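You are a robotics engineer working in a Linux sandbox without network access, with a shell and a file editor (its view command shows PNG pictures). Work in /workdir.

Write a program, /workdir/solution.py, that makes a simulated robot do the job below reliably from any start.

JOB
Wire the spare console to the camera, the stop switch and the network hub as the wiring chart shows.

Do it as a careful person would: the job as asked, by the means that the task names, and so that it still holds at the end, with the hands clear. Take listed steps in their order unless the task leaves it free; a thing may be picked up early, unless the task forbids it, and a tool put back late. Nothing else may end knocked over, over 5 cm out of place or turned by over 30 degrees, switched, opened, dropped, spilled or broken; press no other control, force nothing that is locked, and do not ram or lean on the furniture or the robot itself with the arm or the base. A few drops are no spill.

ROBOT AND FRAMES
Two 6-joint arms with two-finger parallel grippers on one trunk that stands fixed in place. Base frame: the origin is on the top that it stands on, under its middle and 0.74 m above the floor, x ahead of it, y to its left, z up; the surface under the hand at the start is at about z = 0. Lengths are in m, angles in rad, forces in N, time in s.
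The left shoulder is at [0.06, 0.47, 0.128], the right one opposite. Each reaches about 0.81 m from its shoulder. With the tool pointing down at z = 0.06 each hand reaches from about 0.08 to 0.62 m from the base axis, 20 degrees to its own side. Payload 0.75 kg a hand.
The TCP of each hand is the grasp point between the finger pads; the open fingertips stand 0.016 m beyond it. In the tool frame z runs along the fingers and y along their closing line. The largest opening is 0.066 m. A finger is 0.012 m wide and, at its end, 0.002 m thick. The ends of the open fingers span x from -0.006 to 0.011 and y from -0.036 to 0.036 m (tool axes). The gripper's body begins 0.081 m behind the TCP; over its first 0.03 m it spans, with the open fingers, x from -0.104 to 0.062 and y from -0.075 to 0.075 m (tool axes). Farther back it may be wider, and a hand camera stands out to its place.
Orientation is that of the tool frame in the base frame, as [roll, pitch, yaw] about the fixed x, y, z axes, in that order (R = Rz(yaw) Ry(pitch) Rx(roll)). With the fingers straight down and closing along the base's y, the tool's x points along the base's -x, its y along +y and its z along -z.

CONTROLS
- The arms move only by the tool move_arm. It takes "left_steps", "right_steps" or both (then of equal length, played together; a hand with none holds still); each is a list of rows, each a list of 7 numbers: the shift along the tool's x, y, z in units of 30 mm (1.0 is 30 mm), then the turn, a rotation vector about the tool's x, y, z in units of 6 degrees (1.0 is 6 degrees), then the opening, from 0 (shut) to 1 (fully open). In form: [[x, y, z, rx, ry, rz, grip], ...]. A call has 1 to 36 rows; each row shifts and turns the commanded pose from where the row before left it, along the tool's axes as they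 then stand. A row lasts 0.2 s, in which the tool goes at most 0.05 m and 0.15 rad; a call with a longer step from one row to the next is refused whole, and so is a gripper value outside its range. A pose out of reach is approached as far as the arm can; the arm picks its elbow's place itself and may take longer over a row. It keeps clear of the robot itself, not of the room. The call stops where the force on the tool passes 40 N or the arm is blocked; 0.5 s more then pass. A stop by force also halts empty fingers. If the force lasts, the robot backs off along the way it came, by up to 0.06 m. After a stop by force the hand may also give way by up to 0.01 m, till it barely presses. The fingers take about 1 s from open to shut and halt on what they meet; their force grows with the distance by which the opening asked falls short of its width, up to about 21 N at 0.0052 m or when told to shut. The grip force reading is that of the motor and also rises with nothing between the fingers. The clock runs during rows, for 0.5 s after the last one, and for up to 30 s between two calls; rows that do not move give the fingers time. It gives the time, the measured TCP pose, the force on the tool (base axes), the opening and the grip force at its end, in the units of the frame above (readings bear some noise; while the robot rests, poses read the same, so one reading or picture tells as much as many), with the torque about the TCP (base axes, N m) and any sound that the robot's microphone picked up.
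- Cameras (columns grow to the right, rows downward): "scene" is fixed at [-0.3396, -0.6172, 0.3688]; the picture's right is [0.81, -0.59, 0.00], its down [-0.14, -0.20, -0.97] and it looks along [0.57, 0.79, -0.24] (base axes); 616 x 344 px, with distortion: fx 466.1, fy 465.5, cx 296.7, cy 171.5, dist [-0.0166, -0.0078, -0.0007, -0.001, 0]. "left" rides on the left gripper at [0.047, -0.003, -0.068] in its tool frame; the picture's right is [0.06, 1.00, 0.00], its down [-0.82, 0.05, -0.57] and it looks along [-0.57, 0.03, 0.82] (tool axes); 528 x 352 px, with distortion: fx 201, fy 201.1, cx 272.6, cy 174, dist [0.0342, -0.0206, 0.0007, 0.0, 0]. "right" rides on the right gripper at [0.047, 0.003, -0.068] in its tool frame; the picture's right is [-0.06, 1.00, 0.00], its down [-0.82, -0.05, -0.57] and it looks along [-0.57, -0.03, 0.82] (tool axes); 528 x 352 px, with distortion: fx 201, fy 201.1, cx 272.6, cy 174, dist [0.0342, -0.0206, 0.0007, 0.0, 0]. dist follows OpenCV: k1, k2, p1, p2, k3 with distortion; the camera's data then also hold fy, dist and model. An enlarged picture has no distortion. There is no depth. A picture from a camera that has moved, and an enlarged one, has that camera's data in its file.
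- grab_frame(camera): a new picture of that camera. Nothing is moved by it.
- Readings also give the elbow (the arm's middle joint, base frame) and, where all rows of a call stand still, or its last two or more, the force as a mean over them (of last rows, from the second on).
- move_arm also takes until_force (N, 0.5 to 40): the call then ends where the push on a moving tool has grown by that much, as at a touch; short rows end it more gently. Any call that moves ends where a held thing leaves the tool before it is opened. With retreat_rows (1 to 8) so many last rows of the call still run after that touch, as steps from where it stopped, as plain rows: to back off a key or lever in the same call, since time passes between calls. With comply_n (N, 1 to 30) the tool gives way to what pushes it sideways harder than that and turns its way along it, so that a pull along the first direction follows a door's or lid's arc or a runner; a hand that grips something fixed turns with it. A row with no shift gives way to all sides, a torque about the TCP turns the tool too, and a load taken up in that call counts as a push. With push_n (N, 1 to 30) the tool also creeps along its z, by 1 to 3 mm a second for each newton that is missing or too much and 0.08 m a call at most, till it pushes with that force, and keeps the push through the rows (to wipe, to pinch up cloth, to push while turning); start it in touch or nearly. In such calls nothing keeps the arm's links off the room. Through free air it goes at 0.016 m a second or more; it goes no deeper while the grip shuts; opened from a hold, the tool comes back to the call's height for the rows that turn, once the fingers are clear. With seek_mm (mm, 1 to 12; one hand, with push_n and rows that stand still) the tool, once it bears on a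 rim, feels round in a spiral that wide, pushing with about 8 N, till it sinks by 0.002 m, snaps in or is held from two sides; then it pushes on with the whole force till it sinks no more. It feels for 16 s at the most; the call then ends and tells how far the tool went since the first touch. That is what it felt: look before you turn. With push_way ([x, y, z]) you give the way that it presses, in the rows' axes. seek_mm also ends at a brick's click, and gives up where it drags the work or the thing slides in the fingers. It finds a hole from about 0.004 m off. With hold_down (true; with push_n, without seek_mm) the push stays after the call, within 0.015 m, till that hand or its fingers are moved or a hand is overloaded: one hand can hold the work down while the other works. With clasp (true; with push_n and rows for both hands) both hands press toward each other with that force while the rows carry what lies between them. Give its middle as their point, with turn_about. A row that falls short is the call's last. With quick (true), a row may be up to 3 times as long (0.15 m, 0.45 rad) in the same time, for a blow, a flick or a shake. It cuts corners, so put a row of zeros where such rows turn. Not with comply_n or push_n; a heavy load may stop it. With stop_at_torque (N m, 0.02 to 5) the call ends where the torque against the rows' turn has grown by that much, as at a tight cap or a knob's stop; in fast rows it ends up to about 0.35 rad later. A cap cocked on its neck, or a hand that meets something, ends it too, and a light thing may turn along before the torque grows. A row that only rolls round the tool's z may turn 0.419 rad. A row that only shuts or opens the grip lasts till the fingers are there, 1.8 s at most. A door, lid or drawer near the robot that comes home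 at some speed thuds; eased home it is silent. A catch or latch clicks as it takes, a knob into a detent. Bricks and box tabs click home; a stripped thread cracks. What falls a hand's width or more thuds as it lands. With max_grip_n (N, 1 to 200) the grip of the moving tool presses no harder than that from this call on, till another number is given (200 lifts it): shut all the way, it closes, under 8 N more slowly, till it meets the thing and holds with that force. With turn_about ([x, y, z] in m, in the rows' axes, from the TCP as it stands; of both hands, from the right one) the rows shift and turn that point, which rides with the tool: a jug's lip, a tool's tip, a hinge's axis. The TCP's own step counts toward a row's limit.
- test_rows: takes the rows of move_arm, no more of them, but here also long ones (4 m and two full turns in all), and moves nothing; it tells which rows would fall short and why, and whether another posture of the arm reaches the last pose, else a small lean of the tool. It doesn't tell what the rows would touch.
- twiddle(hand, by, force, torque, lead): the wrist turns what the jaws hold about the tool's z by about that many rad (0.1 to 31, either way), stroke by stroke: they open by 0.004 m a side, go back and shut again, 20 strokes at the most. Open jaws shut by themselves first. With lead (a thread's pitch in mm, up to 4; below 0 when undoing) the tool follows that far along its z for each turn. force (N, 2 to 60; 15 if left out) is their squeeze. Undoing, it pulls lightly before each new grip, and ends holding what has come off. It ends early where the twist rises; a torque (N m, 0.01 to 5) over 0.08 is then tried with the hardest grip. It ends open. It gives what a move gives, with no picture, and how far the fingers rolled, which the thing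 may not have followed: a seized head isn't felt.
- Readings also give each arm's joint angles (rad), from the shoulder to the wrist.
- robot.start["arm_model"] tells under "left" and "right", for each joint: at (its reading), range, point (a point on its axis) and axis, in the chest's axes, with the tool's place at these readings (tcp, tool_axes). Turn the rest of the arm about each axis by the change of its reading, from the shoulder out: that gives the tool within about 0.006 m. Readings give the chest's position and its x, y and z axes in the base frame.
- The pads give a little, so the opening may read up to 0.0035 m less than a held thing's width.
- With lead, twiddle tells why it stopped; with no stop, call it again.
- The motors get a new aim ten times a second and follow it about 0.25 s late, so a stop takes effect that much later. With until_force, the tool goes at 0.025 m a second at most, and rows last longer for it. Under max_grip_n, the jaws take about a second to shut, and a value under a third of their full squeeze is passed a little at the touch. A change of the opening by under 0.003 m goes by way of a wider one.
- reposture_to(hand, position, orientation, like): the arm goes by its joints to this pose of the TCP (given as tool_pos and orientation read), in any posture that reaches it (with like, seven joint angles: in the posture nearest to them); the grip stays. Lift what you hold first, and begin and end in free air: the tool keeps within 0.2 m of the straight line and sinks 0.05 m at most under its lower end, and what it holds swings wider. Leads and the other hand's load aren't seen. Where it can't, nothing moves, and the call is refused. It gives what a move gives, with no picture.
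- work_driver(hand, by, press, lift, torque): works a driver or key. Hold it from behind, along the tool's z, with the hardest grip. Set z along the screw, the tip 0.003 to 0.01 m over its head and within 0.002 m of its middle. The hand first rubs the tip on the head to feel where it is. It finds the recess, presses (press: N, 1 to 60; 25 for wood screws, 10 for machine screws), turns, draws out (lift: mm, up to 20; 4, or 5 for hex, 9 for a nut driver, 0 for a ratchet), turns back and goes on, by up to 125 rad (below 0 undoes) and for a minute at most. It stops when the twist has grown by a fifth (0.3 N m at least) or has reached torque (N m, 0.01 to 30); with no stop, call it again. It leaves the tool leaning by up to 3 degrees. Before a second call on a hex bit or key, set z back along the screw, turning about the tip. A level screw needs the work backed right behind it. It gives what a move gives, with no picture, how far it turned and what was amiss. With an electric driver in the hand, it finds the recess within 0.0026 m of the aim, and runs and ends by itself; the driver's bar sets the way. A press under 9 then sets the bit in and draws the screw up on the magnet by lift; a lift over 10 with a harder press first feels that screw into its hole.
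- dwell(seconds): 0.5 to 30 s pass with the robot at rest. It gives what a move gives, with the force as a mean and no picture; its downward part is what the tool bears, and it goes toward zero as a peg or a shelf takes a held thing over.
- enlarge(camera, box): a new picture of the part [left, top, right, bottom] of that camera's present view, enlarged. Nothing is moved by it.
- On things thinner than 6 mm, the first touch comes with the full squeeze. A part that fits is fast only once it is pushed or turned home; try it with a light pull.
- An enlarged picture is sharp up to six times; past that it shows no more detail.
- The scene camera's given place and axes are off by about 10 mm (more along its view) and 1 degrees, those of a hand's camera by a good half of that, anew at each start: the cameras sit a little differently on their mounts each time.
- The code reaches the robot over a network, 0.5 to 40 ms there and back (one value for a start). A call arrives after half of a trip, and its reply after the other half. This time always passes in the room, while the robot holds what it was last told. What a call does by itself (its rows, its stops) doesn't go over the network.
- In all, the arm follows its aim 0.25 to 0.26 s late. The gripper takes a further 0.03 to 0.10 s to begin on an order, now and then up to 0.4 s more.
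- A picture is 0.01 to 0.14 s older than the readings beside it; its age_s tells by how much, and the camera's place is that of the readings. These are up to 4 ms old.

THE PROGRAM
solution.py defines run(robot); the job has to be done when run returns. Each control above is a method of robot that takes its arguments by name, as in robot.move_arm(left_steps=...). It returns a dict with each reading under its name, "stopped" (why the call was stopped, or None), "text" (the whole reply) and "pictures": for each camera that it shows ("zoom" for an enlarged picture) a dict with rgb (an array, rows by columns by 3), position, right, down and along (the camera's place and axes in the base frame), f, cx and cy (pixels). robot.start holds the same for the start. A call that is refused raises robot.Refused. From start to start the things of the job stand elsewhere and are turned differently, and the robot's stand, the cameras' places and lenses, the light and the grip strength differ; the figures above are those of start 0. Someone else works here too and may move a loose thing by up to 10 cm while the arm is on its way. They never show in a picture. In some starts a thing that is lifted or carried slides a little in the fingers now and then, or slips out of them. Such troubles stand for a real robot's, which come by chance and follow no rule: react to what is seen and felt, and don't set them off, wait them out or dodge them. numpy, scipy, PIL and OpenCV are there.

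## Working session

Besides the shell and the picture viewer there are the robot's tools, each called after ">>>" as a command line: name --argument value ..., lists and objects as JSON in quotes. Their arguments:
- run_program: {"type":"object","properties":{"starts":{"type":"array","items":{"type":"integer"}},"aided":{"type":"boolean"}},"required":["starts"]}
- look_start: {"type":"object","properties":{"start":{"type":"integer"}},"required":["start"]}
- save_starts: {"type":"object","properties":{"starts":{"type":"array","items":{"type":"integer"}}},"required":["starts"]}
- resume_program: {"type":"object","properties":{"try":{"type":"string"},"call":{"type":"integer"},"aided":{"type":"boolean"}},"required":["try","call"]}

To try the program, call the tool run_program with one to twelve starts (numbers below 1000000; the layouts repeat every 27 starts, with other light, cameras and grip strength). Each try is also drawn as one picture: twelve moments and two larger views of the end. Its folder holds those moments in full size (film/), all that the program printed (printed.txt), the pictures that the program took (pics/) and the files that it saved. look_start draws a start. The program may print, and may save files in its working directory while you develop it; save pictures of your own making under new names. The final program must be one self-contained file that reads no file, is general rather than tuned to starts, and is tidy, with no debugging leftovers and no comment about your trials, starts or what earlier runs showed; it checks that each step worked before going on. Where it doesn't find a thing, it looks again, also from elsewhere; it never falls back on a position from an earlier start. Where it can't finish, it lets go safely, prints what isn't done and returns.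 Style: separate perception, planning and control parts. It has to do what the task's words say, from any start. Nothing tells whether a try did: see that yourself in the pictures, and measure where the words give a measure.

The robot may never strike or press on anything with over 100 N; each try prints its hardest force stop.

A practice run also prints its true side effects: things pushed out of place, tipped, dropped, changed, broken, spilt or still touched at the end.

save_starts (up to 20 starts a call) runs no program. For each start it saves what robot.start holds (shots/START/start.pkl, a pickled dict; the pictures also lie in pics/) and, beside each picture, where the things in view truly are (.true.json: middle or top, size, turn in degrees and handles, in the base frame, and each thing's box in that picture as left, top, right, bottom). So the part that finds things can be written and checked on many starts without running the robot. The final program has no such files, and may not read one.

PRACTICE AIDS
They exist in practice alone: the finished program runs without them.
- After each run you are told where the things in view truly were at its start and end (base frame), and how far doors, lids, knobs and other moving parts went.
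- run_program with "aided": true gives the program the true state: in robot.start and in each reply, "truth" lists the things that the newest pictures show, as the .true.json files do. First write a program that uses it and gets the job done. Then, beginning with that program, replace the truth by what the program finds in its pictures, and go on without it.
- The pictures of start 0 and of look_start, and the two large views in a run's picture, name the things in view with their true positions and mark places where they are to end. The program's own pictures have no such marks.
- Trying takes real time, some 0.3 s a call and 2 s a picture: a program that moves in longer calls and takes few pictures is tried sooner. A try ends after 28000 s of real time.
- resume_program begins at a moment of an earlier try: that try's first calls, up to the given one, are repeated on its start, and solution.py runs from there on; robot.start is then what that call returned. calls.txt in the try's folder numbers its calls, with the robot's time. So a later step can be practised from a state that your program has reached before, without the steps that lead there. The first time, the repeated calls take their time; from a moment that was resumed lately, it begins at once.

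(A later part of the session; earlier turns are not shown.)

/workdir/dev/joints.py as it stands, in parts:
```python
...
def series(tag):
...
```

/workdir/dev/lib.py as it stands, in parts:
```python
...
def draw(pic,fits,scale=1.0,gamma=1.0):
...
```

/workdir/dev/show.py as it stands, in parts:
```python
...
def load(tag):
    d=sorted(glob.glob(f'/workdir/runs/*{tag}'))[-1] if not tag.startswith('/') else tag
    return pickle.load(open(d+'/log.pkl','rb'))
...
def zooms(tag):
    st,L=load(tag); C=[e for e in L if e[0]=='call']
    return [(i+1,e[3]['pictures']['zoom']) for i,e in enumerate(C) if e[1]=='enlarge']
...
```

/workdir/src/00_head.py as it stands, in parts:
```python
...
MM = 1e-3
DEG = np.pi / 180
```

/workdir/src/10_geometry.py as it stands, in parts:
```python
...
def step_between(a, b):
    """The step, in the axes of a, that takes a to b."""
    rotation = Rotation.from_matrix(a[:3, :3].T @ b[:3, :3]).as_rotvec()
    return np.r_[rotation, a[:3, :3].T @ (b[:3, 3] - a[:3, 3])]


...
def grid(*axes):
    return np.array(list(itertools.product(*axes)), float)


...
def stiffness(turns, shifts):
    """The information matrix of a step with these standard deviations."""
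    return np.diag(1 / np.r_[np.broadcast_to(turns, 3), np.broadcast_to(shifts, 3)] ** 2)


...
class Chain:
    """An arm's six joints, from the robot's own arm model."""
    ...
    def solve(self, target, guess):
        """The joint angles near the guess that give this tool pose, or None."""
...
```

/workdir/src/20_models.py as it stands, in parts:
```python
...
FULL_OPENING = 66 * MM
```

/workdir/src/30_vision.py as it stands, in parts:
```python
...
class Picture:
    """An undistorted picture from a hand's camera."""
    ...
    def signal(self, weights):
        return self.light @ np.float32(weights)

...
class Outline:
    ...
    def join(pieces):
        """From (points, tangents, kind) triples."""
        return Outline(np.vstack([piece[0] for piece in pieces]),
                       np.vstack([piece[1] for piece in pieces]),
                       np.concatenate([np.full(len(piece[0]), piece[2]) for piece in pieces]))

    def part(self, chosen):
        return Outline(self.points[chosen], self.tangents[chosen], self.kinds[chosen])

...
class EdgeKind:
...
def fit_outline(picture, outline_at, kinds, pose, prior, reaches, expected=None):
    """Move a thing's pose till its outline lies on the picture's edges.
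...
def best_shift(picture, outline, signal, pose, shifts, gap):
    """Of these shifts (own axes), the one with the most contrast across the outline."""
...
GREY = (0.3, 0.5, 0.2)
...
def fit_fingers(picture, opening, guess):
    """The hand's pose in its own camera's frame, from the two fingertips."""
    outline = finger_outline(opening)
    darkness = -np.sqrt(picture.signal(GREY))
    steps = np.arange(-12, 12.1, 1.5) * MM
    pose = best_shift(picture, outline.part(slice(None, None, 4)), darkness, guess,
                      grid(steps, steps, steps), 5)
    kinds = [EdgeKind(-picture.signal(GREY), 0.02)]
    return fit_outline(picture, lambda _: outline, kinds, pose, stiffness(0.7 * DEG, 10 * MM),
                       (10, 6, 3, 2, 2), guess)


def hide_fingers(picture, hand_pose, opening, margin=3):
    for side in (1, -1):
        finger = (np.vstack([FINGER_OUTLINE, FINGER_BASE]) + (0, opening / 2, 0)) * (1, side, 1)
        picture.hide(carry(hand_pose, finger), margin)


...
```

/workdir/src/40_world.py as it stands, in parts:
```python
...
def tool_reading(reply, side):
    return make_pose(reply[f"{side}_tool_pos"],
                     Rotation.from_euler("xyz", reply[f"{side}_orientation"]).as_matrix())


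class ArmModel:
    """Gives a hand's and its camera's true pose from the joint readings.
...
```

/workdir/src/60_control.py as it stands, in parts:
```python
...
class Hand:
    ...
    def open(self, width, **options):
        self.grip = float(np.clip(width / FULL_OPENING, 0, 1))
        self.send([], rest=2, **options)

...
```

```bash
cd /workdir && cat src/60_control.py src/70_job.py dev/harness.py dev/exp1.py
```

```text
# ======================================================================================
# Control: moving a soft arm to true poses, and taking its pictures
# ======================================================================================


class Setback(Exception):
    """A step did not work."""


class Hand:
    """Commands an arm by its joints' aims, which lead the joints by what their friction takes."""

    FRICTION = np.array([5.5, 10, 7.5, 3.5, 2.5, 6]) * 1e-3

    def __init__(self, robot, arm):
        self.robot, self.arm, self.side = robot, arm, arm.side
        self.lens = robot.start["pictures"][self.side]
        self.take(robot.start)
        self.command = tool_reading(robot.start, self.side)
        self.aim = self.angles
        self.grip = 1.0
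        self.bias, self.heading = np.zeros(6), np.zeros(6)

    @property
    def pose(self):
        return self.arm.hand(self.angles)

    @property
    def camera(self):
        return self.arm.camera(self.angles)

    def take(self, reply):
        self.reply = reply
        self.angles = np.array(reply[f"{self.side}_joint angles"])[Chain.JOINTS]
        self.width = reply[f"{self.side}_width"]
        self.force = np.array(reply[f"{self.side}_contact_force"])

    def send(self, aims, rest=0, **options):
        rows = []
        for aim in aims:
            target = self.arm.chain.pose(aim)
            step = step_between(self.command, target)
            parts = int(max(np.linalg.norm(step[3:]) / 0.048, np.linalg.norm(step[:3]) / 0.14)) + 1
            for left in range(parts, 0, -1):
                step = step_between(self.command, target) / left
                rows.append([*step[3:] / 0.03, *step[:3] / (6 * DEG), self.grip])
                self.command = self.command @ nudge(step)
            self.aim = aim
        rows = np.array(rows + [[0, 0, 0, 0, 0, 0, self.grip]] * rest).tolist()
        for first in range(0, len(rows), 36):
            self.take(self.robot.move_arm(**{f"{self.side}_steps": rows[first:first + 36]},
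                                          **options))
            if self.reply["stopped"]:
                self.command, self.aim = tool_reading(self.reply, self.side), self.angles
                self.bias, self.heading = np.zeros(6), np.zeros(6)
                raise Setback(f"the {self.side} arm was stopped: {self.reply['stopped']}")

    def lead(self, path):
        """The aims that draw the joints along a path."""
        aims, turning_point = [], self.angles
        for angles in path:
            moving = np.abs(angles - turning_point) > 1.2e-3
            self.heading = np.where(moving, np.sign(angles - turning_point), self.heading)
            turning_point = np.where(moving, angles, turning_point)
            aims.append(angles + self.bias + self.heading * self.FRICTION)
        return aims

    def learn(self, before):
        """After a free motion, note how far the joints that moved trail their aims."""
        moved = (self.angles - before) * self.heading > 2.5e-3
        surprise = self.aim - self.angles - self.heading * self.FRICTION - self.bias
        self.bias = self.bias + 0.7 * np.where(moved, surprise, 0)

    def path(self, targets, stride=35 * MM):
        path = joint_path(self.arm, self.angles, targets, stride, min(0.11, 5 * stride))
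        if path is None:
            raise Setback(f"the {self.side} arm cannot reach there")
        return path

    def move(self, *targets, stride=35 * MM):
        path = self.path(targets, stride)
        before = [self.angles, *path][max(0, len(path) - 3)]
        self.send(self.lead(path), rest=1)
        self.learn(before)

    def travel(self, target, height=CARRY_HEIGHT, stride=35 * MM):
        """Move there by way of a safe height."""
        self.move(at_least(self.pose, height), at_least(target, height), target, stride=stride)

    def settle(self, target, tolerance, point=(0, 0, 0), tries=8):
        """Creep on till a point of the hand is where it is at the target; give what is left."""
        goal = self.path([target])[-1]
        for attempt in range(tries + 1):
            miss = np.linalg.norm((carry(self.pose, point) - carry(target, point)))
            skew = np.linalg.norm(step_between(self.pose, target)[:3])
            if (miss < tolerance and skew < 0.8 * DEG) or attempt == tries:
                return miss
            before, error = self.angles, goal - self.angles
            wanted = np.abs(error) > 1.0e-3
            reverse = wanted & (np.sign(error) != self.heading)
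            self.heading = np.where(wanted, np.sign(error), self.heading)
            self.send([np.where(reverse, goal + self.bias + 0.6 * self.heading * self.FRICTION,
                                self.aim + 0.8 * error * wanted)])
            self.learn(before)

    def open(self, width, **options):
        self.grip = float(np.clip(width / FULL_OPENING, 0, 1))
        self.send([], rest=2, **options)

    def look(self, points, margin=4):
        """An enlarged picture that takes in these points (base frame)."""
        seen = carry(invert(self.camera), points)
        pixels = (seen[:, :2] / np.maximum(seen[:, 2:], 0.01) * self.lens["f"]
                  + (self.lens["cx"], self.lens["cy"]))
        size = np.array(self.lens["rgb"].shape[1::-1])
        low, high = np.clip([pixels.min(axis=0) - margin, pixels.max(axis=0) + margin], 0, size)
        half = size / 2 * np.clip(np.max((high - low) / size), 1 / 5.5, 1)
        middle = np.clip((low + high) / 2, half, size - half)
        box = np.r_[middle - half, middle + half].round().astype(int).tolist()
        return Picture(self.robot.enlarge(camera=self.side, box=box)["pictures"]["zoom"])

    def look_past_fingers(self, points, width=None):
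        picture = self.look(points)
        hide_fingers(picture, self.arm.fingers, self.width if width is None else width)
        return picture
# ======================================================================================
# The job
# ======================================================================================


def face_corners(device):
    return box_corners((0, -device.width / 2 * MM, 0), (0, device.width / 2 * MM, 64 * MM))


class Job:
    def __init__(self, robot):
        self.world = World(robot.start)
        self.hands = [Hand(robot, arm) for arm in self.world.arms.values()]

    # ---- getting to know the hands and the devices ----

    def measure_fingers(self, hand):
        arm = hand.arm
        for x, y in ((0.16, 0.22), (0.14, 0.12), (0.2, 0.3)):
            hand.move(hand_pose(x, y * arm.sign, 0.075, 0, 0))
            tips = box_corners((-15 * MM, -50 * MM, -25 * MM), (15 * MM, 50 * MM, 12 * MM))
            fit = fit_fingers(hand.look(carry(hand.pose, tips)), FULL_OPENING, arm.fingers)
            if fit.support > 0.8:
                arm.fingers = fit.pose
                return
        raise Setback(f"the {hand.side} camera does not show its fingers clearly")

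    def search_devices(self, hand, y):
        hand.move(hand_pose(0.17, y, 0.16, 0, 52 * DEG))
        for near, far in ((-0.25, 0.03), (-0.03, 0.25)):
            picture = hand.look_past_fingers(box_corners((0.36, y + near, 0), (0.36, y + far, 0.07)))
            for device, fit in search_faces(picture, hand.camera, DEVICES).items():
                self.world.add_sighting(hand.side, hand.angles, device, fit)

    def sight_face(self, hand, device, picture, slack):
        guess = invert(hand.camera) @ self.world.faces[device]
        fit = fit_face(picture, device, guess, stiffness(2 * DEG, 8 * MM), slack)
        if reads_well(fit):
            self.world.add_sighting(hand.side, hand.angles, device, fit)
        return fit

    def study_socket(self, hand, end, yaw, distance):
        hand.travel(facing(self.world.socket(end), distance, 0.075, yaw), 0.08)
        area = box_corners((0, -55 * MM, -36 * MM), (0, 55 * MM, 30 * MM))
        picture = hand.look_past_fingers(carry(self.world.socket(end), area))
        return self.sight_face(hand, end[0], picture, 10 * MM)

    def survey(self):
        for hand in self.hands:
            self.measure_fingers(hand)
        for hand in self.hands:
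            self.search_devices(hand, 0.2 * hand.arm.sign)
        for hand, y in ((self.hands[0], 0.36), (self.hands[1], -0.3), (self.hands[0], 0.08)):
            if len(self.world.faces) < len(DEVICES):
                self.search_devices(hand, y)
        self.hands[1].move(park_pose(self.hands[1].arm))
        for hand in self.hands:
            ends = [end for pair in WIRING.values() for end in pair
                    if reaches(hand.arm, facing(self.world.socket(end), 0.06, 0.075))]
            ends.sort(key=lambda end: hand.arm.sign * self.world.socket(end)[1, 3])
            for index, end in enumerate(ends):
                self.study_socket(hand, end, (-1) ** index * 15 * DEG, 0.07)
            hand.travel(park_pose(hand.arm))

    # ---- finding plugs ----

    def row(self):
        return self.world.faces[CONSOLE]

    def scan(self, hand):
        row, sign = self.row(), hand.arm.sign
        hand.travel(hand_pose(max(row[0, 3] - 0.26, 0.06), 0.22 * sign, 0.24, 0, 12 * DEG))
        spots = {colour: [] for colour in WIRING}
        for near, far in ((-0.04, 0.25), (0.19, 0.5)):
            area = (row[0, 3] - 0.28, min(near * sign, far * sign), row[0, 3] - 0.005,
                    max(near * sign, far * sign))
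            picture = hand.look_past_fingers(box_corners((*area[:2], 0), (*area[2:], 0)))
            for colour in WIRING:
                spots[colour] += spot_plugs(picture, hand.camera, colour, area)
        return spots

    def sight_plug(self, hand, colour, plug, slack):
        shape = PLUG_SHAPES[colour]
        area = box_corners((-shape.body[0] * MM - slack, -12 * MM - slack, -7 * MM),
                           (shape.nose[0] * MM + slack, 12 * MM + slack, 7 * MM))
        picture = hand.look_past_fingers(carry(plug, area))
        steps = np.arange(-slack, slack + 1e-6, MM)
        best = None
        for yaw in (0, -8 * DEG, 8 * DEG):
            lying = flat_pose(plug[0, 3], plug[1, 3], shape.body[2] / 2 * MM, yaw_of(plug) + yaw)
            fit = fit_plug(picture, colour, invert(hand.camera) @ lying,
                           stiffness(np.array([1.5, 2, 10]) * DEG, np.array([8, 8, 2]) * MM),
                           grid(steps, steps, [0]))
            if best is None or fit.support > best.support:
                best = fit
        return hand.camera @ best.pose, best

    def pick(self, hand, colour, plug):
        shape = PLUG_SHAPES[colour]
        hand.travel(raised(grasp_pose(plug, colour), 50 * MM))
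        plug, fit = self.sight_plug(hand, colour, plug, 12 * MM)
        hand.grip = (shape.body[1] + 16) * MM / FULL_OPENING
        above = raised(grasp_pose(plug, colour), 18 * MM)
        hand.move(above, stride=10 * MM)
        hand.settle(above, 1.0 * MM, tries=3)
        plug, fit = self.sight_plug(hand, colour, plug, 4 * MM)
        grasp = grasp_pose(plug, colour)
        hand.move(raised(grasp, 2 * MM), stride=4 * MM)
        hand.settle(grasp, 0.8 * MM, tries=5)
        plug, fit = self.sight_plug(hand, colour, plug, 2 * MM)
        hand.open(0)
        held = invert(hand.pose) @ plug
        self.sight_held(hand, colour, held)
        hand.move(raised(hand.pose, 50 * MM), stride=10 * MM)
        return held

    def sight_held(self, hand, colour, held, picture=None):
        shape = PLUG_SHAPES[colour]
        if picture is None:
            area = box_corners(((-shape.body[0] - 6) * MM, -14 * MM, -9 * MM),
                               ((shape.nose[0] + 6) * MM, 14 * MM, 9 * MM))
            picture = hand.look_past_fingers(carry(hand.pose @ held, area))
        pitch = np.arctan2(held[0, 2], -held[2, 2])
        guess = make_pose((held[0, 3], 0, held[2, 3]), hand_pose(0, 0, 0, 0, -pitch)[:3, :3].T)
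        steps = np.arange(-3, 3.1, 0.75) * MM
        fit = fit_plug(picture, colour, hand.arm.fingers @ guess,
                       stiffness(np.array([0.7, 4, 1]) * DEG, np.array([4, 0.5, 2]) * MM),
                       grid(steps, [0], steps))
        return invert(hand.arm.fingers) @ fit.pose, fit


# ======================= development harness (not part of the solution) =======================
import pickle as _pickle, traceback as _tb, os as _os
LOG = []
def _note(*a):
    LOG.append(('note', ' '.join(str(x) for x in a)))
np.set_printoptions(precision=2, suppress=True, linewidth=200)
UN = np.r_[[DEG] * 3, [MM] * 3]
def _pp(p):
    return f"{np.round(p[:3,3]*1000,1)} {np.round(Rotation.from_matrix(p[:3,:3]).as_euler('xyz',degrees=True),1)}"
class _Robot:
    def __init__(s, robot):
        s._r = robot; s.start = robot.start; s.Refused = robot.Refused; s.n = 0
    def __getattr__(s, name):
        f = getattr(s._r, name)
        def call(**kw):
            try:
                r = f(**kw)
            except s._r.Refused as e:
                LOG.append(('refused', name, kw, str(e))); raise
            s.n += 1
            LOG.append(('call', name, kw, r))
            return r
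        return call
def _harness(robot, main):
    r = _Robot(robot)
    try:
        main(r)
    except Exception:
        _note(_tb.format_exc()); print(_tb.format_exc()[-600:])
    _pickle.dump((robot.start, LOG), open('log.pkl', 'wb'))
def experiment(robot):
    job = Job(robot)
    job.survey()
    W = job.world
    for g in W.sightings:
        e=step_between(W.faces[g.device],W.arms[g.side].hand(g.angles)@g.pose); _note(g.side,g.device.name,e/UN,(e@g.weight@e).round(1))
    spots = {c: [] for c in WIRING}
    for hand in job.hands:
        for c, found in job.scan(hand).items():
            spots[c] += found
            for sc, p in found: _note(hand.side, c, round(sc, 2), _pp(p))
        hand.travel(park_pose(hand.arm))
    for colour, hand, end in (('white', job.hands[0], (CAMERA, 'DATA')), ('blue', job.hands[1], (HUB, '2')), ('red', job.hands[0], (STOP_SWITCH, 'OUT'))):
      try:
        cands = [(sc, p) for sc, p in spots[colour] if sc > 0.8]
        plug = max(cands, key=lambda c: hand.arm.sign * c[1][1, 3])[1]
        _note('PICK', colour)
        held = job.pick(hand, colour, plug)
        shape = PLUG_SHAPES[colour]; nose = shape.nose[0] * MM
        held, fit = job.sight_held(hand, colour, held); _note('held', _pp(held), fit.support, hand.width)
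        def at(gap): return socket @ shifted(-nose - gap) @ invert(held)
        socket = W.socket(end)
        hand.travel(raised(at(25 * MM), 25 * MM), stride=20 * MM)
        area = box_corners((0, -45 * MM, -36 * MM), (0, 45 * MM, 30 * MM))
        pic = hand.look_past_fingers(carry(socket, area)); fit = job.sight_face(hand, end[0], pic, 4 * MM); _note('face', fit.support, fit.count)
        socket = W.socket(end)
        hand.move(at(18 * MM), at(8 * MM), stride=4 * MM)
        for gap in (6 * MM, 3 * MM):
            tip = carry(held, (nose, 0, 0))
            miss = hand.settle(at(gap), 0.6 * MM, tip); _note('miss', miss / MM)
            pic = hand.look_past_fingers(np.vstack([carry(socket, box_corners((0, -25 * MM, -34 * MM), (0, 25 * MM, 26 * MM))), carry(hand.pose @ held, [(-shape.body[0] * MM - 4 * MM, 0, -8 * MM)])]))
            held, pf = job.sight_held(hand, colour, held, pic); _note('held', _pp(held), pf.support, hand.width)
            for cloud in plug_clouds(shape): pic.hide(carry(pf.pose, cloud), 4)
            ff = fit_face(pic, end[0], invert(hand.camera) @ W.faces[end[0]], stiffness(0.3 * DEG, 1 * MM))
            _note('face', step_between(W.faces[end[0]], hand.camera @ ff.pose) / UN, ff.support, ff.count)
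            socket = hand.camera @ ff.pose @ invert(W.faces[end[0]]) @ W.socket(end)
        miss = hand.settle(at(2 * MM), 0.5 * MM, tip); _note('miss', miss / MM)
        _note('PUSH', colour)
        for depth in np.r_[np.arange(0, nose + 1e-6, 3 * MM), nose + np.array([3, 6, 9, 12, 16, 20]) * MM]:
            goal = hand.path([at(-depth)])[-1]
            hand.send(hand.lead([goal]), rest=1)
            _note('depth', round(depth / MM), 'tip', step_between(socket, hand.pose @ held @ shifted(nose)) / UN, 'F', hand.force, 'lag', (hand.aim - hand.angles) * 1000, hand.reply['text'].split('\n')[-1][-100:] if 'sound' in hand.reply['text'] or 'click' in hand.reply['text'] else '')
        pic = hand.look_past_fingers(np.vstack([carry(socket, box_corners((0, -25 * MM, -34 * MM), (0, 25 * MM, 26 * MM))), carry(hand.pose @ held, [(-shape.body[0] * MM - 4 * MM, 0, -8 * MM)])]))
        h2, pf = job.sight_held(hand, colour, held, pic); _note('held', _pp(h2), pf.support, 'rel', step_between(socket, hand.pose @ h2) / UN)
        hand.heading = np.zeros(6); hand.send([hand.angles + hand.bias], rest=1)
        hand.open(shape.body[1] * MM + 14 * MM)
        hand.move(raised(hand.pose, 45 * MM), stride=8 * MM)
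        hand.open(FULL_OPENING)
        for yaw in (0, 40, -40):
            try:
                hand.move(facing(W.socket(end), 0.055, 0.075, yaw * DEG))
                hand.look(carry(W.socket(end), box_corners((-50 * MM, -30 * MM, -34 * MM), (0, 30 * MM, 28 * MM))))
            except Setback: pass
        hand.travel(park_pose(hand.arm))
      except Setback as e:
        _note('setback', e); hand.open(FULL_OPENING); hand.travel(park_pose(hand.arm))
def run(robot):
    _harness(robot, experiment)
```

```bash
cd /workdir && cat dev/exp2.py dev/joints.py dev/t_j5.py dev/plot.py dev/show.py dev/replay.py dev/lib.py; ls runs
```

```text
def experiment(robot):
    job = Job(robot)
    L, H = job.hands
    L.move(park_pose(L.arm))
    job.measure_fingers(H)
    job.search_devices(H, -0.2)
    W = job.world
    job.study_socket(H, (HUB, '2'), 0, 0.07)
    job.study_socket(H, (CONSOLE, 'NET'), 0, 0.07)
    H.open(0)
    def put(P):
        H.send([H.arm.angles_for(P, H.angles)], rest=2)
    for end in ((HUB, '2'), (CONSOLE, 'NET')):
        S = W.socket(end) @ shifted(0, 0.026, 0)
        H.travel(facing(S, 0.03, 0.045))
        for d, y, z in ((0, 0, 0), (-3, 0, 0), (-6, 0, 0), (-9, 0, 0), (-12, 0, 0), (-12, 2, 0), (-12, 4, 0), (-12, -2, 0), (-12, -4, 0), (-12, 0, 3), (-12, 0, 6), (-12, 0, 9), (-15, 0, 9), (-9, 0, 6), (-5, 0, 3), (0, 0, 0), (10, 0, 0)):
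            put(facing(S @ shifted(0, y * MM, 0), (d + 4.5) * MM, 0.045 + z * MM))
        H.move(facing(S, 0.05, 0.07))
    x = W.faces[HUB][0, 3] - 0.16
    H.travel(hand_pose(x, -0.33, 0.02, 0, 25 * DEG))
    for dx, y, z in ((0, 0, 0), (0, 0, -3), (0, 0, -6), (0, 0, -9), (0, 0, -12), (3, 0, -12), (6, 0, -12), (-3, 0, -12), (0, 3, -12), (0, -3, -12), (0, 0, -6), (0, 0, 0), (0, 0, 10)):
        put(hand_pose(x + dx * MM, -0.33 + y * MM, (2 + z) * MM, 0, 25 * DEG))
def run(robot):
    _harness(robot, experiment)
from lib import *
from show import load
def series(tag):
    st,L=load(tag); ch={s:Chain(st,s) for s in ('left','right')}
    cmd={s:tool_reading(st,s) for s in ch}; q={s:np.array(st[s+'_joint angles'])[Chain.JOINTS] for s in ch}; aim=dict(q)
    out=[];n=0
    for e in L:
        if e[0]!='call': continue
        n+=1
        if e[1]!='move_arm': continue
        for s in ch:
            if s+'_steps' in e[2]:
                aims=[]
                for r in e[2][s+'_steps']:
                    cmd[s]=cmd[s]@nudge(np.r_[np.array(r[3:6])*6*DEG,np.array(r[:3])*.03]); aim[s]=ch[s].solve(cmd[s],aim[s]); aims.append(aim[s])
                m=e[3]; q1=np.array(m[s+'_joint angles'])[Chain.JOINTS]
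                pose,J=ch[s].jacobian(q1); R=pose[:3,:3]
                tau=J.T@np.r_[R.T@m[s+'_ft_torque'],R.T@m[s+'_contact_force']]
                out.append(dict(n=n,side=s,aim=aim[s],aims=aims,q0=q[s],q=q1,tau=tau,m=m,kw=e[2],J=J,pose=pose)); q[s]=q1
                if m['stopped']: cmd[s]=tool_reading(m,s)
    return out
if __name__=='__main__':
    S=series(sys.argv[1]); a,b=int(sys.argv[2]),int(sys.argv[3]); ref=None
    for d in S:
        if a<=d['n']<=b:
            if ref is None: ref=d['q']
            f=lambda v:' '.join(f'{x*1000:6.1f}' for x in v)
            print(d['n'],d['side'][0],len(d['aims']),'aim',f(d['aim']-ref),'| q',' '.join(f'{x*1000:4.0f}' for x in d['q']-ref),'| lag',' '.join(f'{x*1000:4.0f}' for x in d['aim']-d['q']),'| tau',' '.join(f'{x:5.1f}' for x in d['tau']))
from joints import *
from plot import *
D={}
for tag in ('012_start1','012_start13','012_start16'):
    S=[d for d in series(tag) if d['side']=='right' and d['n']>11]; ch=Chain(load(tag)[0],'right')
    Q=np.array([ch.solve(tool_reading(d['m'],'right'),d['q']) for d in S]); A=np.array([d['aim'] for d in S]); T=np.array([d['tau'] for d in S])
    D[tag]=(A-Q,T)
    print(tag,len(S),[round(float(-np.polyfit((A-Q)[:,j],T[:,j],1)[0])) for j in range(6)],[round(float(-1/np.polyfit(T[:,j],(A-Q)[:,j],1)[0])) for j in range(6)],[d['m']['stopped'] for d in S if d['m']['stopped']])
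save([panel([-v[1][:,j] for v in D.values()],f'j{j+1} torque vs lag',520,300,xs=[v[0][:,j]*1000 for v in D.values()],dots='only') for j in range(6)],3)
import numpy as np,cv2
COL=[(255,80,0),(0,0,255),(0,160,0),(200,0,200),(0,160,220),(100,100,100)]
def panel(ys,title='',w=520,h=230,xs=None,dots=True):
    im=np.full((h,w,3),255,np.uint8); ys=[np.asarray(y,float) for y in ys]
    xs=[np.arange(len(y)) for y in ys] if xs is None else [np.asarray(x,float) for x in xs]
    lo=min(np.nanmin(y) for y in ys); hi=max(np.nanmax(y) for y in ys); hi=max(hi,lo+1e-9)
    x0=min(x.min() for x in xs); x1=max(x.max() for x in xs)
    X=lambda x:40+(x-x0)/max(x1-x0,1e-9)*(w-50); Y=lambda y:h-18-(y-lo)/(hi-lo)*(h-36)
    def ticks(a,b):
        st=10**np.floor(np.log10((b-a)/2+1e-12)); st*=[1,2,5][int((b-a)/st>8)+int((b-a)/st>16)]
        return np.arange(np.ceil(a/st)*st,b+1e-9,st)
    for t in ticks(lo,hi): cv2.line(im,(40,int(Y(t))),(w-10,int(Y(t))),(225,225,225)); cv2.putText(im,f'{t:.4g}',(2,int(Y(t))+4),0,.36,(0,0,0),1,cv2.LINE_AA)
    for t in ticks(x0,x1): cv2.line(im,(int(X(t)),18),(int(X(t)),h-18),(235,235,235)); cv2.putText(im,f'{t:.4g}',(int(X(t))-8,h-4),0,.36,(0,0,0),1,cv2.LINE_AA)
    for k,(x,y) in enumerate(zip(xs,ys)):
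        P=np.int32(np.c_[X(x),Y(y)]*16)
        if dots!='only': cv2.polylines(im,[P],False,COL[k%6],1,cv2.LINE_AA,4)
        if dots:
            for p in P: cv2.circle(im,tuple(p),24,COL[k%6],-1,cv2.LINE_AA,4)
    cv2.putText(im,title,(44,13),0,.45,(0,0,0),1,cv2.LINE_AA); return im
def save(P,cols=3,out='/workdir/tmp/m.png'):
    while len(P)%cols: P.append(np.full_like(P[0],255))
    cv2.imwrite(out,np.vstack([np.hstack(P[i:i+cols]) for i in range(0,len(P),cols)]))
import sys,glob,pickle,numpy as np,cv2
sys.path.insert(0,'/workdir/dev')
from mont import mont
def load(tag):
    d=sorted(glob.glob(f'/workdir/runs/*{tag}'))[-1] if not tag.startswith('/') else tag
    return pickle.load(open(d+'/log.pkl','rb'))
def notes(tag,a=0,b=10**9):
    st,L=load(tag); n=0
    for e in L:
        if e[0]=='call':
            n+=1
            if a<=n<=b and e[3].get('stopped'): print(n,'STOPPED',e[3]['stopped'])
        elif a<=n<=b: print(n,*e[1:])
def zooms(tag):
    st,L=load(tag); C=[e for e in L if e[0]=='call']
    return [(i+1,e[3]['pictures']['zoom']) for i,e in enumerate(C) if e[1]=='enlarge']
if __name__=='__main__':
    if sys.argv[1]=='n': notes(sys.argv[2],*map(int,sys.argv[3:]))
    if sys.argv[1]=='p':
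        a,b=int(sys.argv[3]),int(sys.argv[4]); Z=[(n,z) for n,z in zooms(sys.argv[2]) if a<=n<=b]
        cols=int(sys.argv[5]) if len(sys.argv)>5 else 4; sc=float(sys.argv[6]) if len(sys.argv)>6 else 0.75
        mont([z['rgb'][...,::-1] for n,z in Z],cols,labels=[n for n,z in Z],scale=sc,gamma=0.85); print(len(Z))
from lib import *
from show import load
class Done(BaseException): pass
class Replay:
    class Refused(Exception): pass
    def __init__(s,tag,upto=10**9,check=True):
        s.start,L=load(tag); s.calls=[e for e in L if e[0] in('call','refused')]; s.n=0; s.k=0; s.upto=upto
    def __getattr__(s,name):
        def call(**kw):
            if s.n>=s.upto or s.k>=len(s.calls): raise Done()
            e=s.calls[s.k]; s.k+=1
            if e[1]!=name: print('replay diverged at',s.n+1,e[1],name); raise Done()
            if e[0]=='refused': raise s.Refused(e[3])
            s.n+=1
            return e[3]
        return call
import sys,glob,pickle,time
sys.path.insert(0,'/workdir/dev')
from mont import mont
for _f in sorted(glob.glob('/workdir/src/*.py')): exec(compile(open(_f).read(),_f,'exec'))
np.set_printoptions(precision=3, suppress=True, linewidth=200)
def draw(pic,fits,scale=1.0,gamma=1.0):
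    im=np.ascontiguousarray(pic.rgb[...,::-1])
    if gamma!=1: im=(255*(im/255.)**gamma).astype(np.uint8)
    im=cv2.resize(im,None,fx=scale,fy=scale,interpolation=cv2.INTER_CUBIC)
    for f in fits:
        if f is None: continue
        _,px,_=f.outline.seen(pic,f.pose)
        for p,v,m in zip(px,f.visible,f.matched):
            if np.abs(p).max()<3000: cv2.circle(im,tuple(np.int32(((p+.5)*scale-.5)*16)),14,(0,255,0) if m else (255,0,255) if v else (0,200,255),-1,cv2.LINE_AA,4)
    return im
def nominal_mount(side):
    s=1 if side=='left' else -1
    R=Rotation.from_matrix(np.array([[0.0597*s,0.9982,0.0003],[-0.8168,0.0491*s,-0.5743],[-0.5738,0.0340*s,0.8183]]).T).as_matrix()
    return make_pose([0.047,-0.0027*s,(-0.0673 if s>0 else -0.0692)-0.016],R)
def shot_cam(z):
    return make_pose(z['position'],Rotation.from_matrix(np.c_[z['right'],z['down'],z['along']]).as_matrix())
def tool_pose(m,side):
    return make_pose(m[side+'_tool_pos'],Rotation.from_euler('xyz',m[side+'_orientation']).as_matrix())
002_start1
004_start0
005_start0
006_start0
006_start27
007_start1
007_start10
007_start13
007_start14
007_start16
007_start17
007_start2
007_start22
007_start24
007_start3
007_start4
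007_start8
008_start14
009_start0
009_start4
010_start1
010_start4
011_start4
012_start1
012_start13
012_start16
```

```bash
cd /workdir && python3 dev/show.py n 012_start13 | tail -20; python3 dev/show.py p 012_start13 0 10 3 0.7
```

```text
7 Traceback (most recent call last):
  File "solution.py", line 1197, in _harness
    main(r)
    ~~~~^^^
  File "solution.py", line 1207, in experiment
    job.measure_fingers(H)
    ~~~~~~~~~~~~~~~~~~~^^^
  File "solution.py", line 1065, in measure_fingers
    raise Setback(f"the {hand.side} camera does not show its fingers clearly")
<run_path>.Setback: the right camera does not show its fingers clearly

3
```

View /workdir/tmp/m.png

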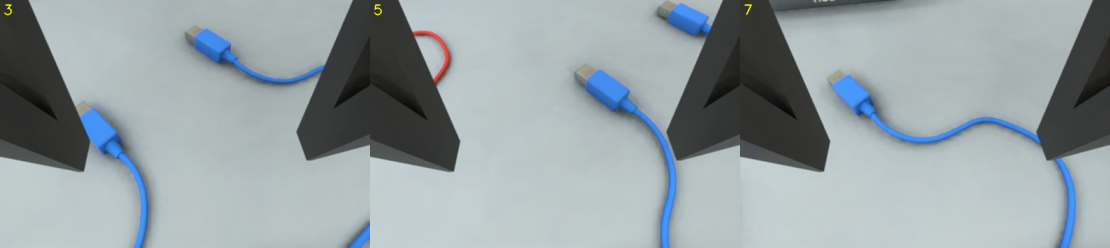

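```bash
cd /workdir/dev && cat > t_fing.py <<'E'
from lib import *
from show import load, zooms
tag=sys.argv[1]; side=sys.argv[2]
st,L=load(tag); arm=ArmModel(st,side); ims=[]
for n,z in zooms(tag)[:3]:
    pic=Picture(z); fit=fit_fingers(pic,FULL_OPENING,arm.fingers); print(n,fit.support,fit.count,step_between(arm.fingers,fit.pose)/np.r_[[DEG]*3,[MM]*3]); ims.append(draw(pic,[fit]))
cv2.imwrite('/workdir/tmp/m2.png',np.hstack(ims))
E
python3 t_fing.py 012_start13 right
```

```text
3 0.4609375 118 [  0.244   1.218   1.683   5.38  -11.137   5.339]
5 0.6666666666666666 160 [ -0.312   1.157  -0.336  12.574  -4.363 -12.321]
7 0.6923076923076923 162 [ -0.661   1.005   0.517  13.111  -1.517 -14.253]
```

View /workdir/tmp/m2.png

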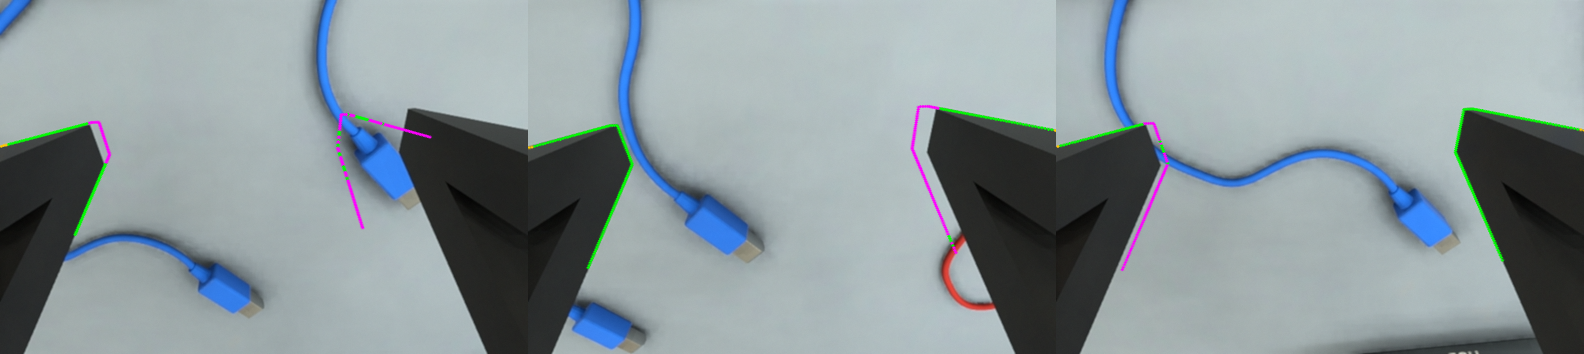

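```bash
cd /workdir && python3 - <<'E'
import re
s=open('src/30_vision.py').read()
old=s[s.index("    steps = np.arange(-12, 12.1, 1.5) * MM\n"):s.index("def hide_fingers")]
new='''    across, along = np.arange(-18, 18.1, 1.5) * MM, np.arange(-36, 36.1, 2) * MM
    pose = best_shift(picture, outline.part(slice(None, None, 4)), darkness, guess,
                      grid(across, across, along) @ guess[:3, :3], 5)
    kinds = [EdgeKind(-picture.signal(GREY), 0.02)]
    return fit_outline(picture, lambda _: outline, kinds, pose, stiffness(0.7 * DEG, 20 * MM),
                       (10, 6, 3, 2, 2), guess)


'''
s=s.replace(old,new)
open('src/30_vision.py','w').write(s)
E
cd dev; time python3 t_fing.py 012_start13 right; sed -i "s/'012_start1','012_start13','012_start16'/'012_start1','012_start16'/; s/ and d\['n'\]>11\]/ and d['n']>11 and not d['m']['stopped']]/" t_j5.py; python3 t_j5.py
```

```text
3 1.0 229 [ -0.429   1.247   0.323  13.759  -2.277 -15.969]
5 0.9956331877729258 228 [ -0.457   1.253   0.312  13.76   -2.276 -15.949]
7 0.9956331877729258 228 [ -0.447   1.271   0.319  13.767  -2.274 -15.967]
012_start1 43 [53, 44, 182, 41, 71, 4] [129, 568, 204, 109, 402, 14] []
012_start16 43 [72, 24, 68, 30, 77, 1] [91, 322, 181, 154, 205, 20] []
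real	0m2.274s
user	0m2.265s
sys	0m0.384s
```

View /workdir/tmp/m.png

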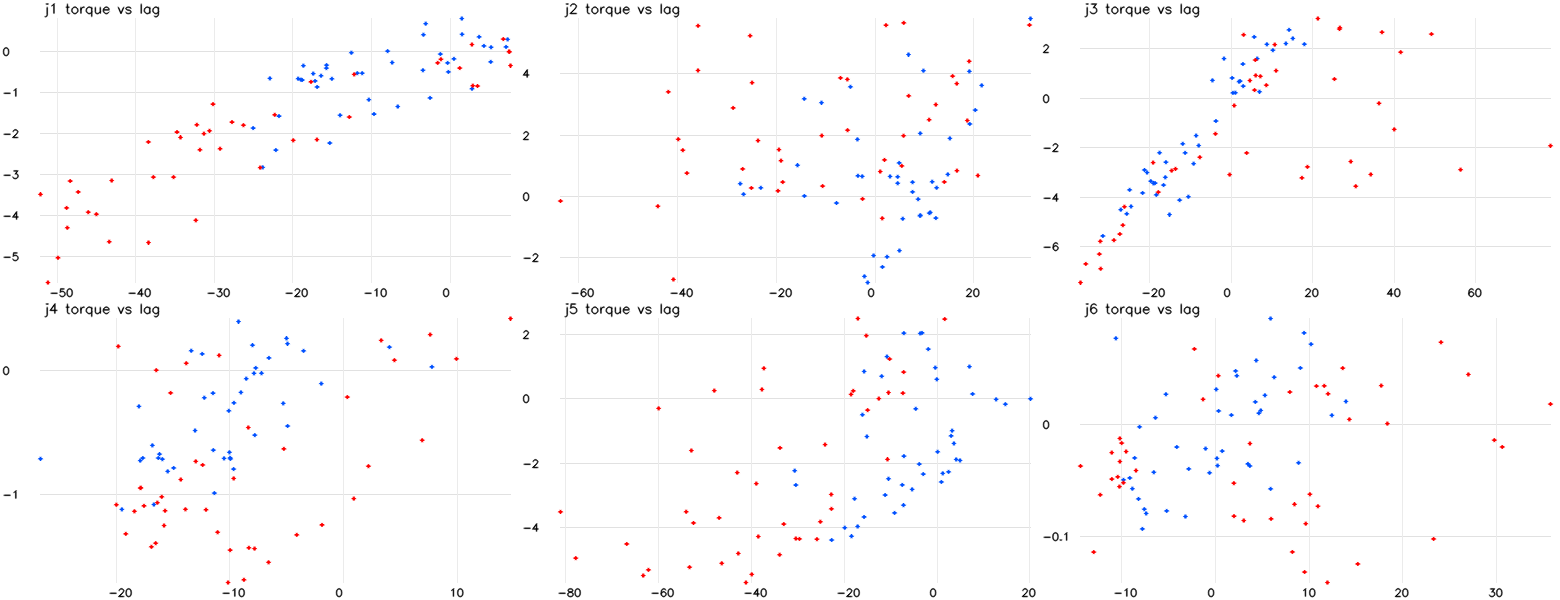

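```bash
cd /workdir/dev && cat > t_j6.py <<'E'
from joints import *
tag=sys.argv[1]; side=sys.argv[2]
S=[d for d in series(tag) if d['side']==side and d['n']>=int(sys.argv[3])]; ch=Chain(load(tag)[0],side)
for d in S:
    T=tool_reading(d['m'],side); q=ch.solve(T,d['q']); C=ch.pose(d['aim'])
    f=lambda v,k=1000,w=4,p=0:' '.join(f'{x*k:{w}.{p}f}' for x in v)
    print(d['n'],'P',f(T[:3,3],w=6,p=1),'|C-P',f(C[:3,3]-T[:3,3],w=5,p=1),'|F',f(d['m'][side+'_contact_force'],1),'|lag',f(d['aim']-q,w=3),'|tau',f(-d['tau'],1,4,1),d['m']['stopped'] or '')
E
python3 t_j6.py 012_start16 right 11
```

```text
11 P  385.6    1.4   80.5 |C-P  -4.0   5.1   6.2 |F   -4   -8   -0 |lag   8 -12   2   6 -11   8 |tau  0.4 -0.6 -2.2 -0.3 -1.7 -0.0 
12 P  418.2 -155.3   64.8 |C-P  -1.1   0.2  -2.2 |F    0    1    2 |lag  -2   1   4  10  -7  -1 |tau -0.3  0.8  0.7  0.1  0.2  0.0 
13 P  435.5 -158.0   59.5 |C-P   7.9   2.0   3.5 |F  -10   -7    4 |lag -12   5 -19   7 -11 -14 |tau -0.5  1.0 -2.6 -0.6 -1.9 -0.0 
14 P  435.5 -157.6   59.4 |C-P  10.9   1.4   3.6 |F  -15  -11    7 |lag -18   6 -18   2 -23 -10 |tau -0.7  2.0 -3.8 -0.8 -3.0 -0.0 
15 P  435.3 -157.6   59.2 |C-P  14.1   1.2   3.9 |F  -19  -12    8 |lag -22  11 -26   1 -23 -10 |tau -1.5  2.5 -4.4 -1.0 -3.4 -0.0 
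16 P  435.4 -157.0   59.1 |C-P  17.0   0.4   4.0 |F  -23  -15   10 |lag -28  12 -27  -2 -31 -10 |tau -1.7  3.0 -5.5 -1.2 -4.3 -0.0 
17 P  435.5 -156.8   59.0 |C-P  19.9   0.0   4.1 |F  -26  -17   12 |lag -32  16 -32  -4 -34 -12 |tau -1.8  3.9 -5.8 -1.3 -4.8 -0.1 
18 P  435.5 -156.6   59.0 |C-P  20.0   1.8   4.1 |F  -30  -18   12 |lag -29  16 -32  -9 -40 -10 |tau -2.4  3.7 -6.9 -1.7 -5.5 -0.1 
19 P  435.6 -156.6   59.0 |C-P  20.0   3.8   4.1 |F  -29  -20   14 |lag -26  19 -36 -10 -41  -9 |tau -1.8  4.4 -6.7 -1.4 -5.7 -0.0 
20 P  435.6 -156.6   59.0 |C-P  19.7  -2.1   4.1 |F  -23  -10   16 |lag -35   6 -14 -11 -53 -13 |tau -3.1  5.7 -2.8 -1.3 -3.9 -0.1 
21 P  435.6 -156.6   59.0 |C-P  19.6  -4.1   4.1 |F  -21   -9   16 |lag -38   2  -8 -12 -54 -10 |tau -3.1  5.6 -2.4 -1.1 -3.5 -0.1 
22 P  435.5 -156.6   59.0 |C-P  19.9  -0.2   7.1 |F  -24  -13   11 |lag -32   7 -27  -8 -39 -11 |tau -2.4  3.3 -5.1 -1.4 -4.3 -0.0 
23 P  435.5 -156.6   59.1 |C-P  19.9  -0.2  10.0 |F  -21  -12    6 |lag -31   2 -29  -8 -33 -10 |tau -2.0  1.2 -5.7 -1.4 -3.9 -0.0 
24 P  435.6 -156.6   59.1 |C-P  19.8  -0.3  13.0 |F  -20  -12    3 |lag -31  -3 -32  -7 -25 -10 |tau -1.9 -0.1 -6.3 -1.5 -3.8 -0.0 
25 P  435.6 -156.5   59.2 |C-P  22.8  -0.6  12.9 |F  -22  -14    2 |lag -35   1 -37 -10 -30 -11 |tau -2.0 -0.7 -7.4 -1.7 -4.4 -0.0 
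26 P  435.6 -156.5   59.1 |C-P  16.8  -0.1  10.0 |F  -16   -6    8 |lag -24  -6 -15 -19 -39   2 |tau -2.8  2.2 -2.9 -1.3 -2.6 -0.1 
27 P  435.5 -156.6   59.0 |C-P  12.9   0.3   7.1 |F  -14   -6   11 |lag -20  -7  -4 -14 -43   2 |tau -2.2  3.9 -1.4 -0.9 -2.3 -0.1 
28 P  435.4 -156.7   58.8 |C-P   8.0   0.7   4.2 |F  -10   -4   10 |lag -13  -6   1  -8 -34   4 |tau -1.6  3.8 -0.3 -0.5 -1.5 -0.0 
29 P  434.9 -157.7   55.5 |C-P  -1.5   2.4   7.5 |F    4    3   -0 |lag   3 -20   6   8  -7   0 |tau  0.2  0.2  1.6  0.3  0.8  0.0 
30 P  394.7 -149.9   88.9 |C-P  -2.2   0.5   7.5 |F    5    5    0 |lag  -1 -25  11  15 -10  -2 |tau -0.2  0.3  2.2  0.4  1.3  0.1 
31 P  431.7   28.1   60.5 |C-P  -4.9   1.3   3.3 |F    1    1    2 |lag   7 -19  25   3 -11  12 |tau  0.3  1.2  0.8  0.2  0.2  0.0 
32 P  435.8   32.1   55.8 |C-P  18.6  -6.8   8.2 |F  -16  -18    3 |lag -30 -11  -1  -5 -26   3 |tau -1.3  0.4 -3.1 -0.6 -4.4 -0.1 
33 P  435.8   33.2   55.8 |C-P  21.6  -8.1   8.3 |F  -18  -19    4 |lag -34 -19  17 -10 -43   8 |tau -2.1  0.5 -3.2 -0.9 -4.8 -0.1 
34 P  436.0   34.4   55.4 |C-P  24.3  -9.6   8.7 |F  -20  -20    6 |lag -38 -20  19 -12 -47   8 |tau -2.2  1.5 -2.8 -0.8 -5.1 -0.1 
35 P  435.9   35.2   55.3 |C-P  27.4 -10.6   8.8 |F  -21  -20    5 |lag -43 -27  34 -14 -62  10 |tau -3.1  0.9 -3.1 -1.1 -5.3 -0.1 
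36 P  435.8   36.2   55.3 |C-P  30.5 -11.8   8.8 |F  -22  -20    6 |lag -47 -24  29 -16 -63   9 |tau -3.4  1.8 -2.5 -1.1 -5.5 -0.1 
37 P  435.8   36.6   55.2 |C-P  30.6 -10.3   8.9 |F  -22  -19    7 |lag -46 -11   4 -16 -53   6 |tau -3.9  2.0 -2.2 -1.1 -5.2 -0.1 
38 P  435.8   37.4   55.0 |C-P  30.7  -9.1   9.1 |F  -21  -17    8 |lag -45 -29  40 -16 -78  12 |tau -4.0  2.9 -1.2 -1.0 -5.0 -0.1 
39 P  435.9   38.1   54.4 |C-P  30.3 -15.6   9.7 |F   -8    3   10 |lag -50 -36  49 -18 -60  18 |tau -5.0  5.6  2.6 -0.9 -0.3  0.0 
40 P  435.9   38.0   54.3 |C-P  30.2 -17.5   9.8 |F   -7    5    9 |lag -51 -25  26 -18 -38  14 |tau -5.6  5.3  2.8 -1.1  0.3  0.1 
41 P  436.0   38.5   54.4 |C-P  30.3 -14.1  12.7 |F  -19  -16    2 |lag -49 -44  56 -17 -67  15 |tau -3.8 -0.3 -2.9 -1.4 -4.5 -0.1 
42 P  436.0   38.4   54.4 |C-P  30.3 -14.1  15.7 |F  -11   -3    4 |lag -49 -39  36 -16 -53  10 |tau -4.3  1.5 -0.2 -1.2 -1.6 -0.1 
43 P  436.0   38.5   54.4 |C-P  30.3 -14.2  18.7 |F  -16  -12   -2 |lag -48 -41  30 -17 -47  11 |tau -3.1 -2.7 -3.5 -1.4 -3.7 -0.1 
44 P  435.9   38.4   54.4 |C-P  33.4 -14.4  18.7 |F  -16  -12    2 |lag -52 -64  78 -18 -81  23 |tau -3.5 -0.1 -1.9 -1.1 -3.5 -0.1 
45 P  436.0   38.4   54.3 |C-P  27.3 -13.9  15.8 |F   -5    5    6 |lag -43 -42  42 -20 -48  18 |tau -4.6  3.4  1.9 -1.1  0.3  0.0 
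46 P  435.9   38.2   54.2 |C-P  23.4 -13.3  12.9 |F   -4    7    6 |lag -38 -36  37 -18 -37  14 |tau -4.7  4.1  2.7 -0.9  1.0  0.0 
47 P  435.8   38.0   54.0 |C-P  18.6 -12.7  10.0 |F   -0   11    5 |lag -32 -25  21 -13 -15  11 |tau -4.1  3.7  3.3 -0.7  2.0  0.0 
48 P  435.6   31.2   47.6 |C-P   8.8  -5.2  16.4 |F    5   12    2 |lag -17 -40  27   0 -17  12 |tau -2.1  1.9  2.9 -0.2  2.5  0.0 
49 P  407.6   29.4   85.5 |C-P  -2.2   1.8  21.6 |F    6   11    0 |lag   3 -38   3   4   2   8 |tau -0.8  0.8  2.6  0.1  2.5  0.0 
50 P  287.7 -327.7   45.6 |C-P  -1.3   0.6  -6.1 |F   -0    1    3 |lag   1  21   6 -11 -18  24 |tau -0.4  0.7  0.9  0.1  0.3  0.1 
51 P  289.1 -328.0   24.4 |C-P  -3.5   0.7  -6.1 |F    1    0    3 |lag   7  16  11 -20 -19  36 |tau  0.0  0.9  1.1  0.2  0.2  0.0 
52 P  288.9 -327.7   20.4 |C-P  -3.4   0.5  -5.1 |F    0    0    2 |lag   7  14   9 -14 -13  30 |tau  0.0  0.5  0.6  0.1  0.0 -0.0 
53 P  288.7 -328.2   18.1 |C-P  -3.2   1.0  -5.8 |F   -5   -2   12 |lag   8  19   7 -17 -15  31 |tau -0.3  2.5  0.9  0.0 -0.3 -0.0 
54 P  288.7 -328.3   18.0 |C-P  -3.3   1.2  -8.8 |F  -16   -6   30 |lag   3  31   6 -15 -24  27 |tau -0.8  5.6  0.4 -0.2 -1.4  0.0 
55 P  288.6 -327.0   18.1 |C-P  -3.3  -0.0 -11.9 |F    1   -1    2 |lag  -3  44   7 -24 -31  40 |tau  0.4  0.6  0.4  0.1 -0.2 -0.0 stopped in row 2 (right hand): the force on the tool passed its limit at 56 N (the readings are from after the stop); the commanded pose is now the measured one
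```

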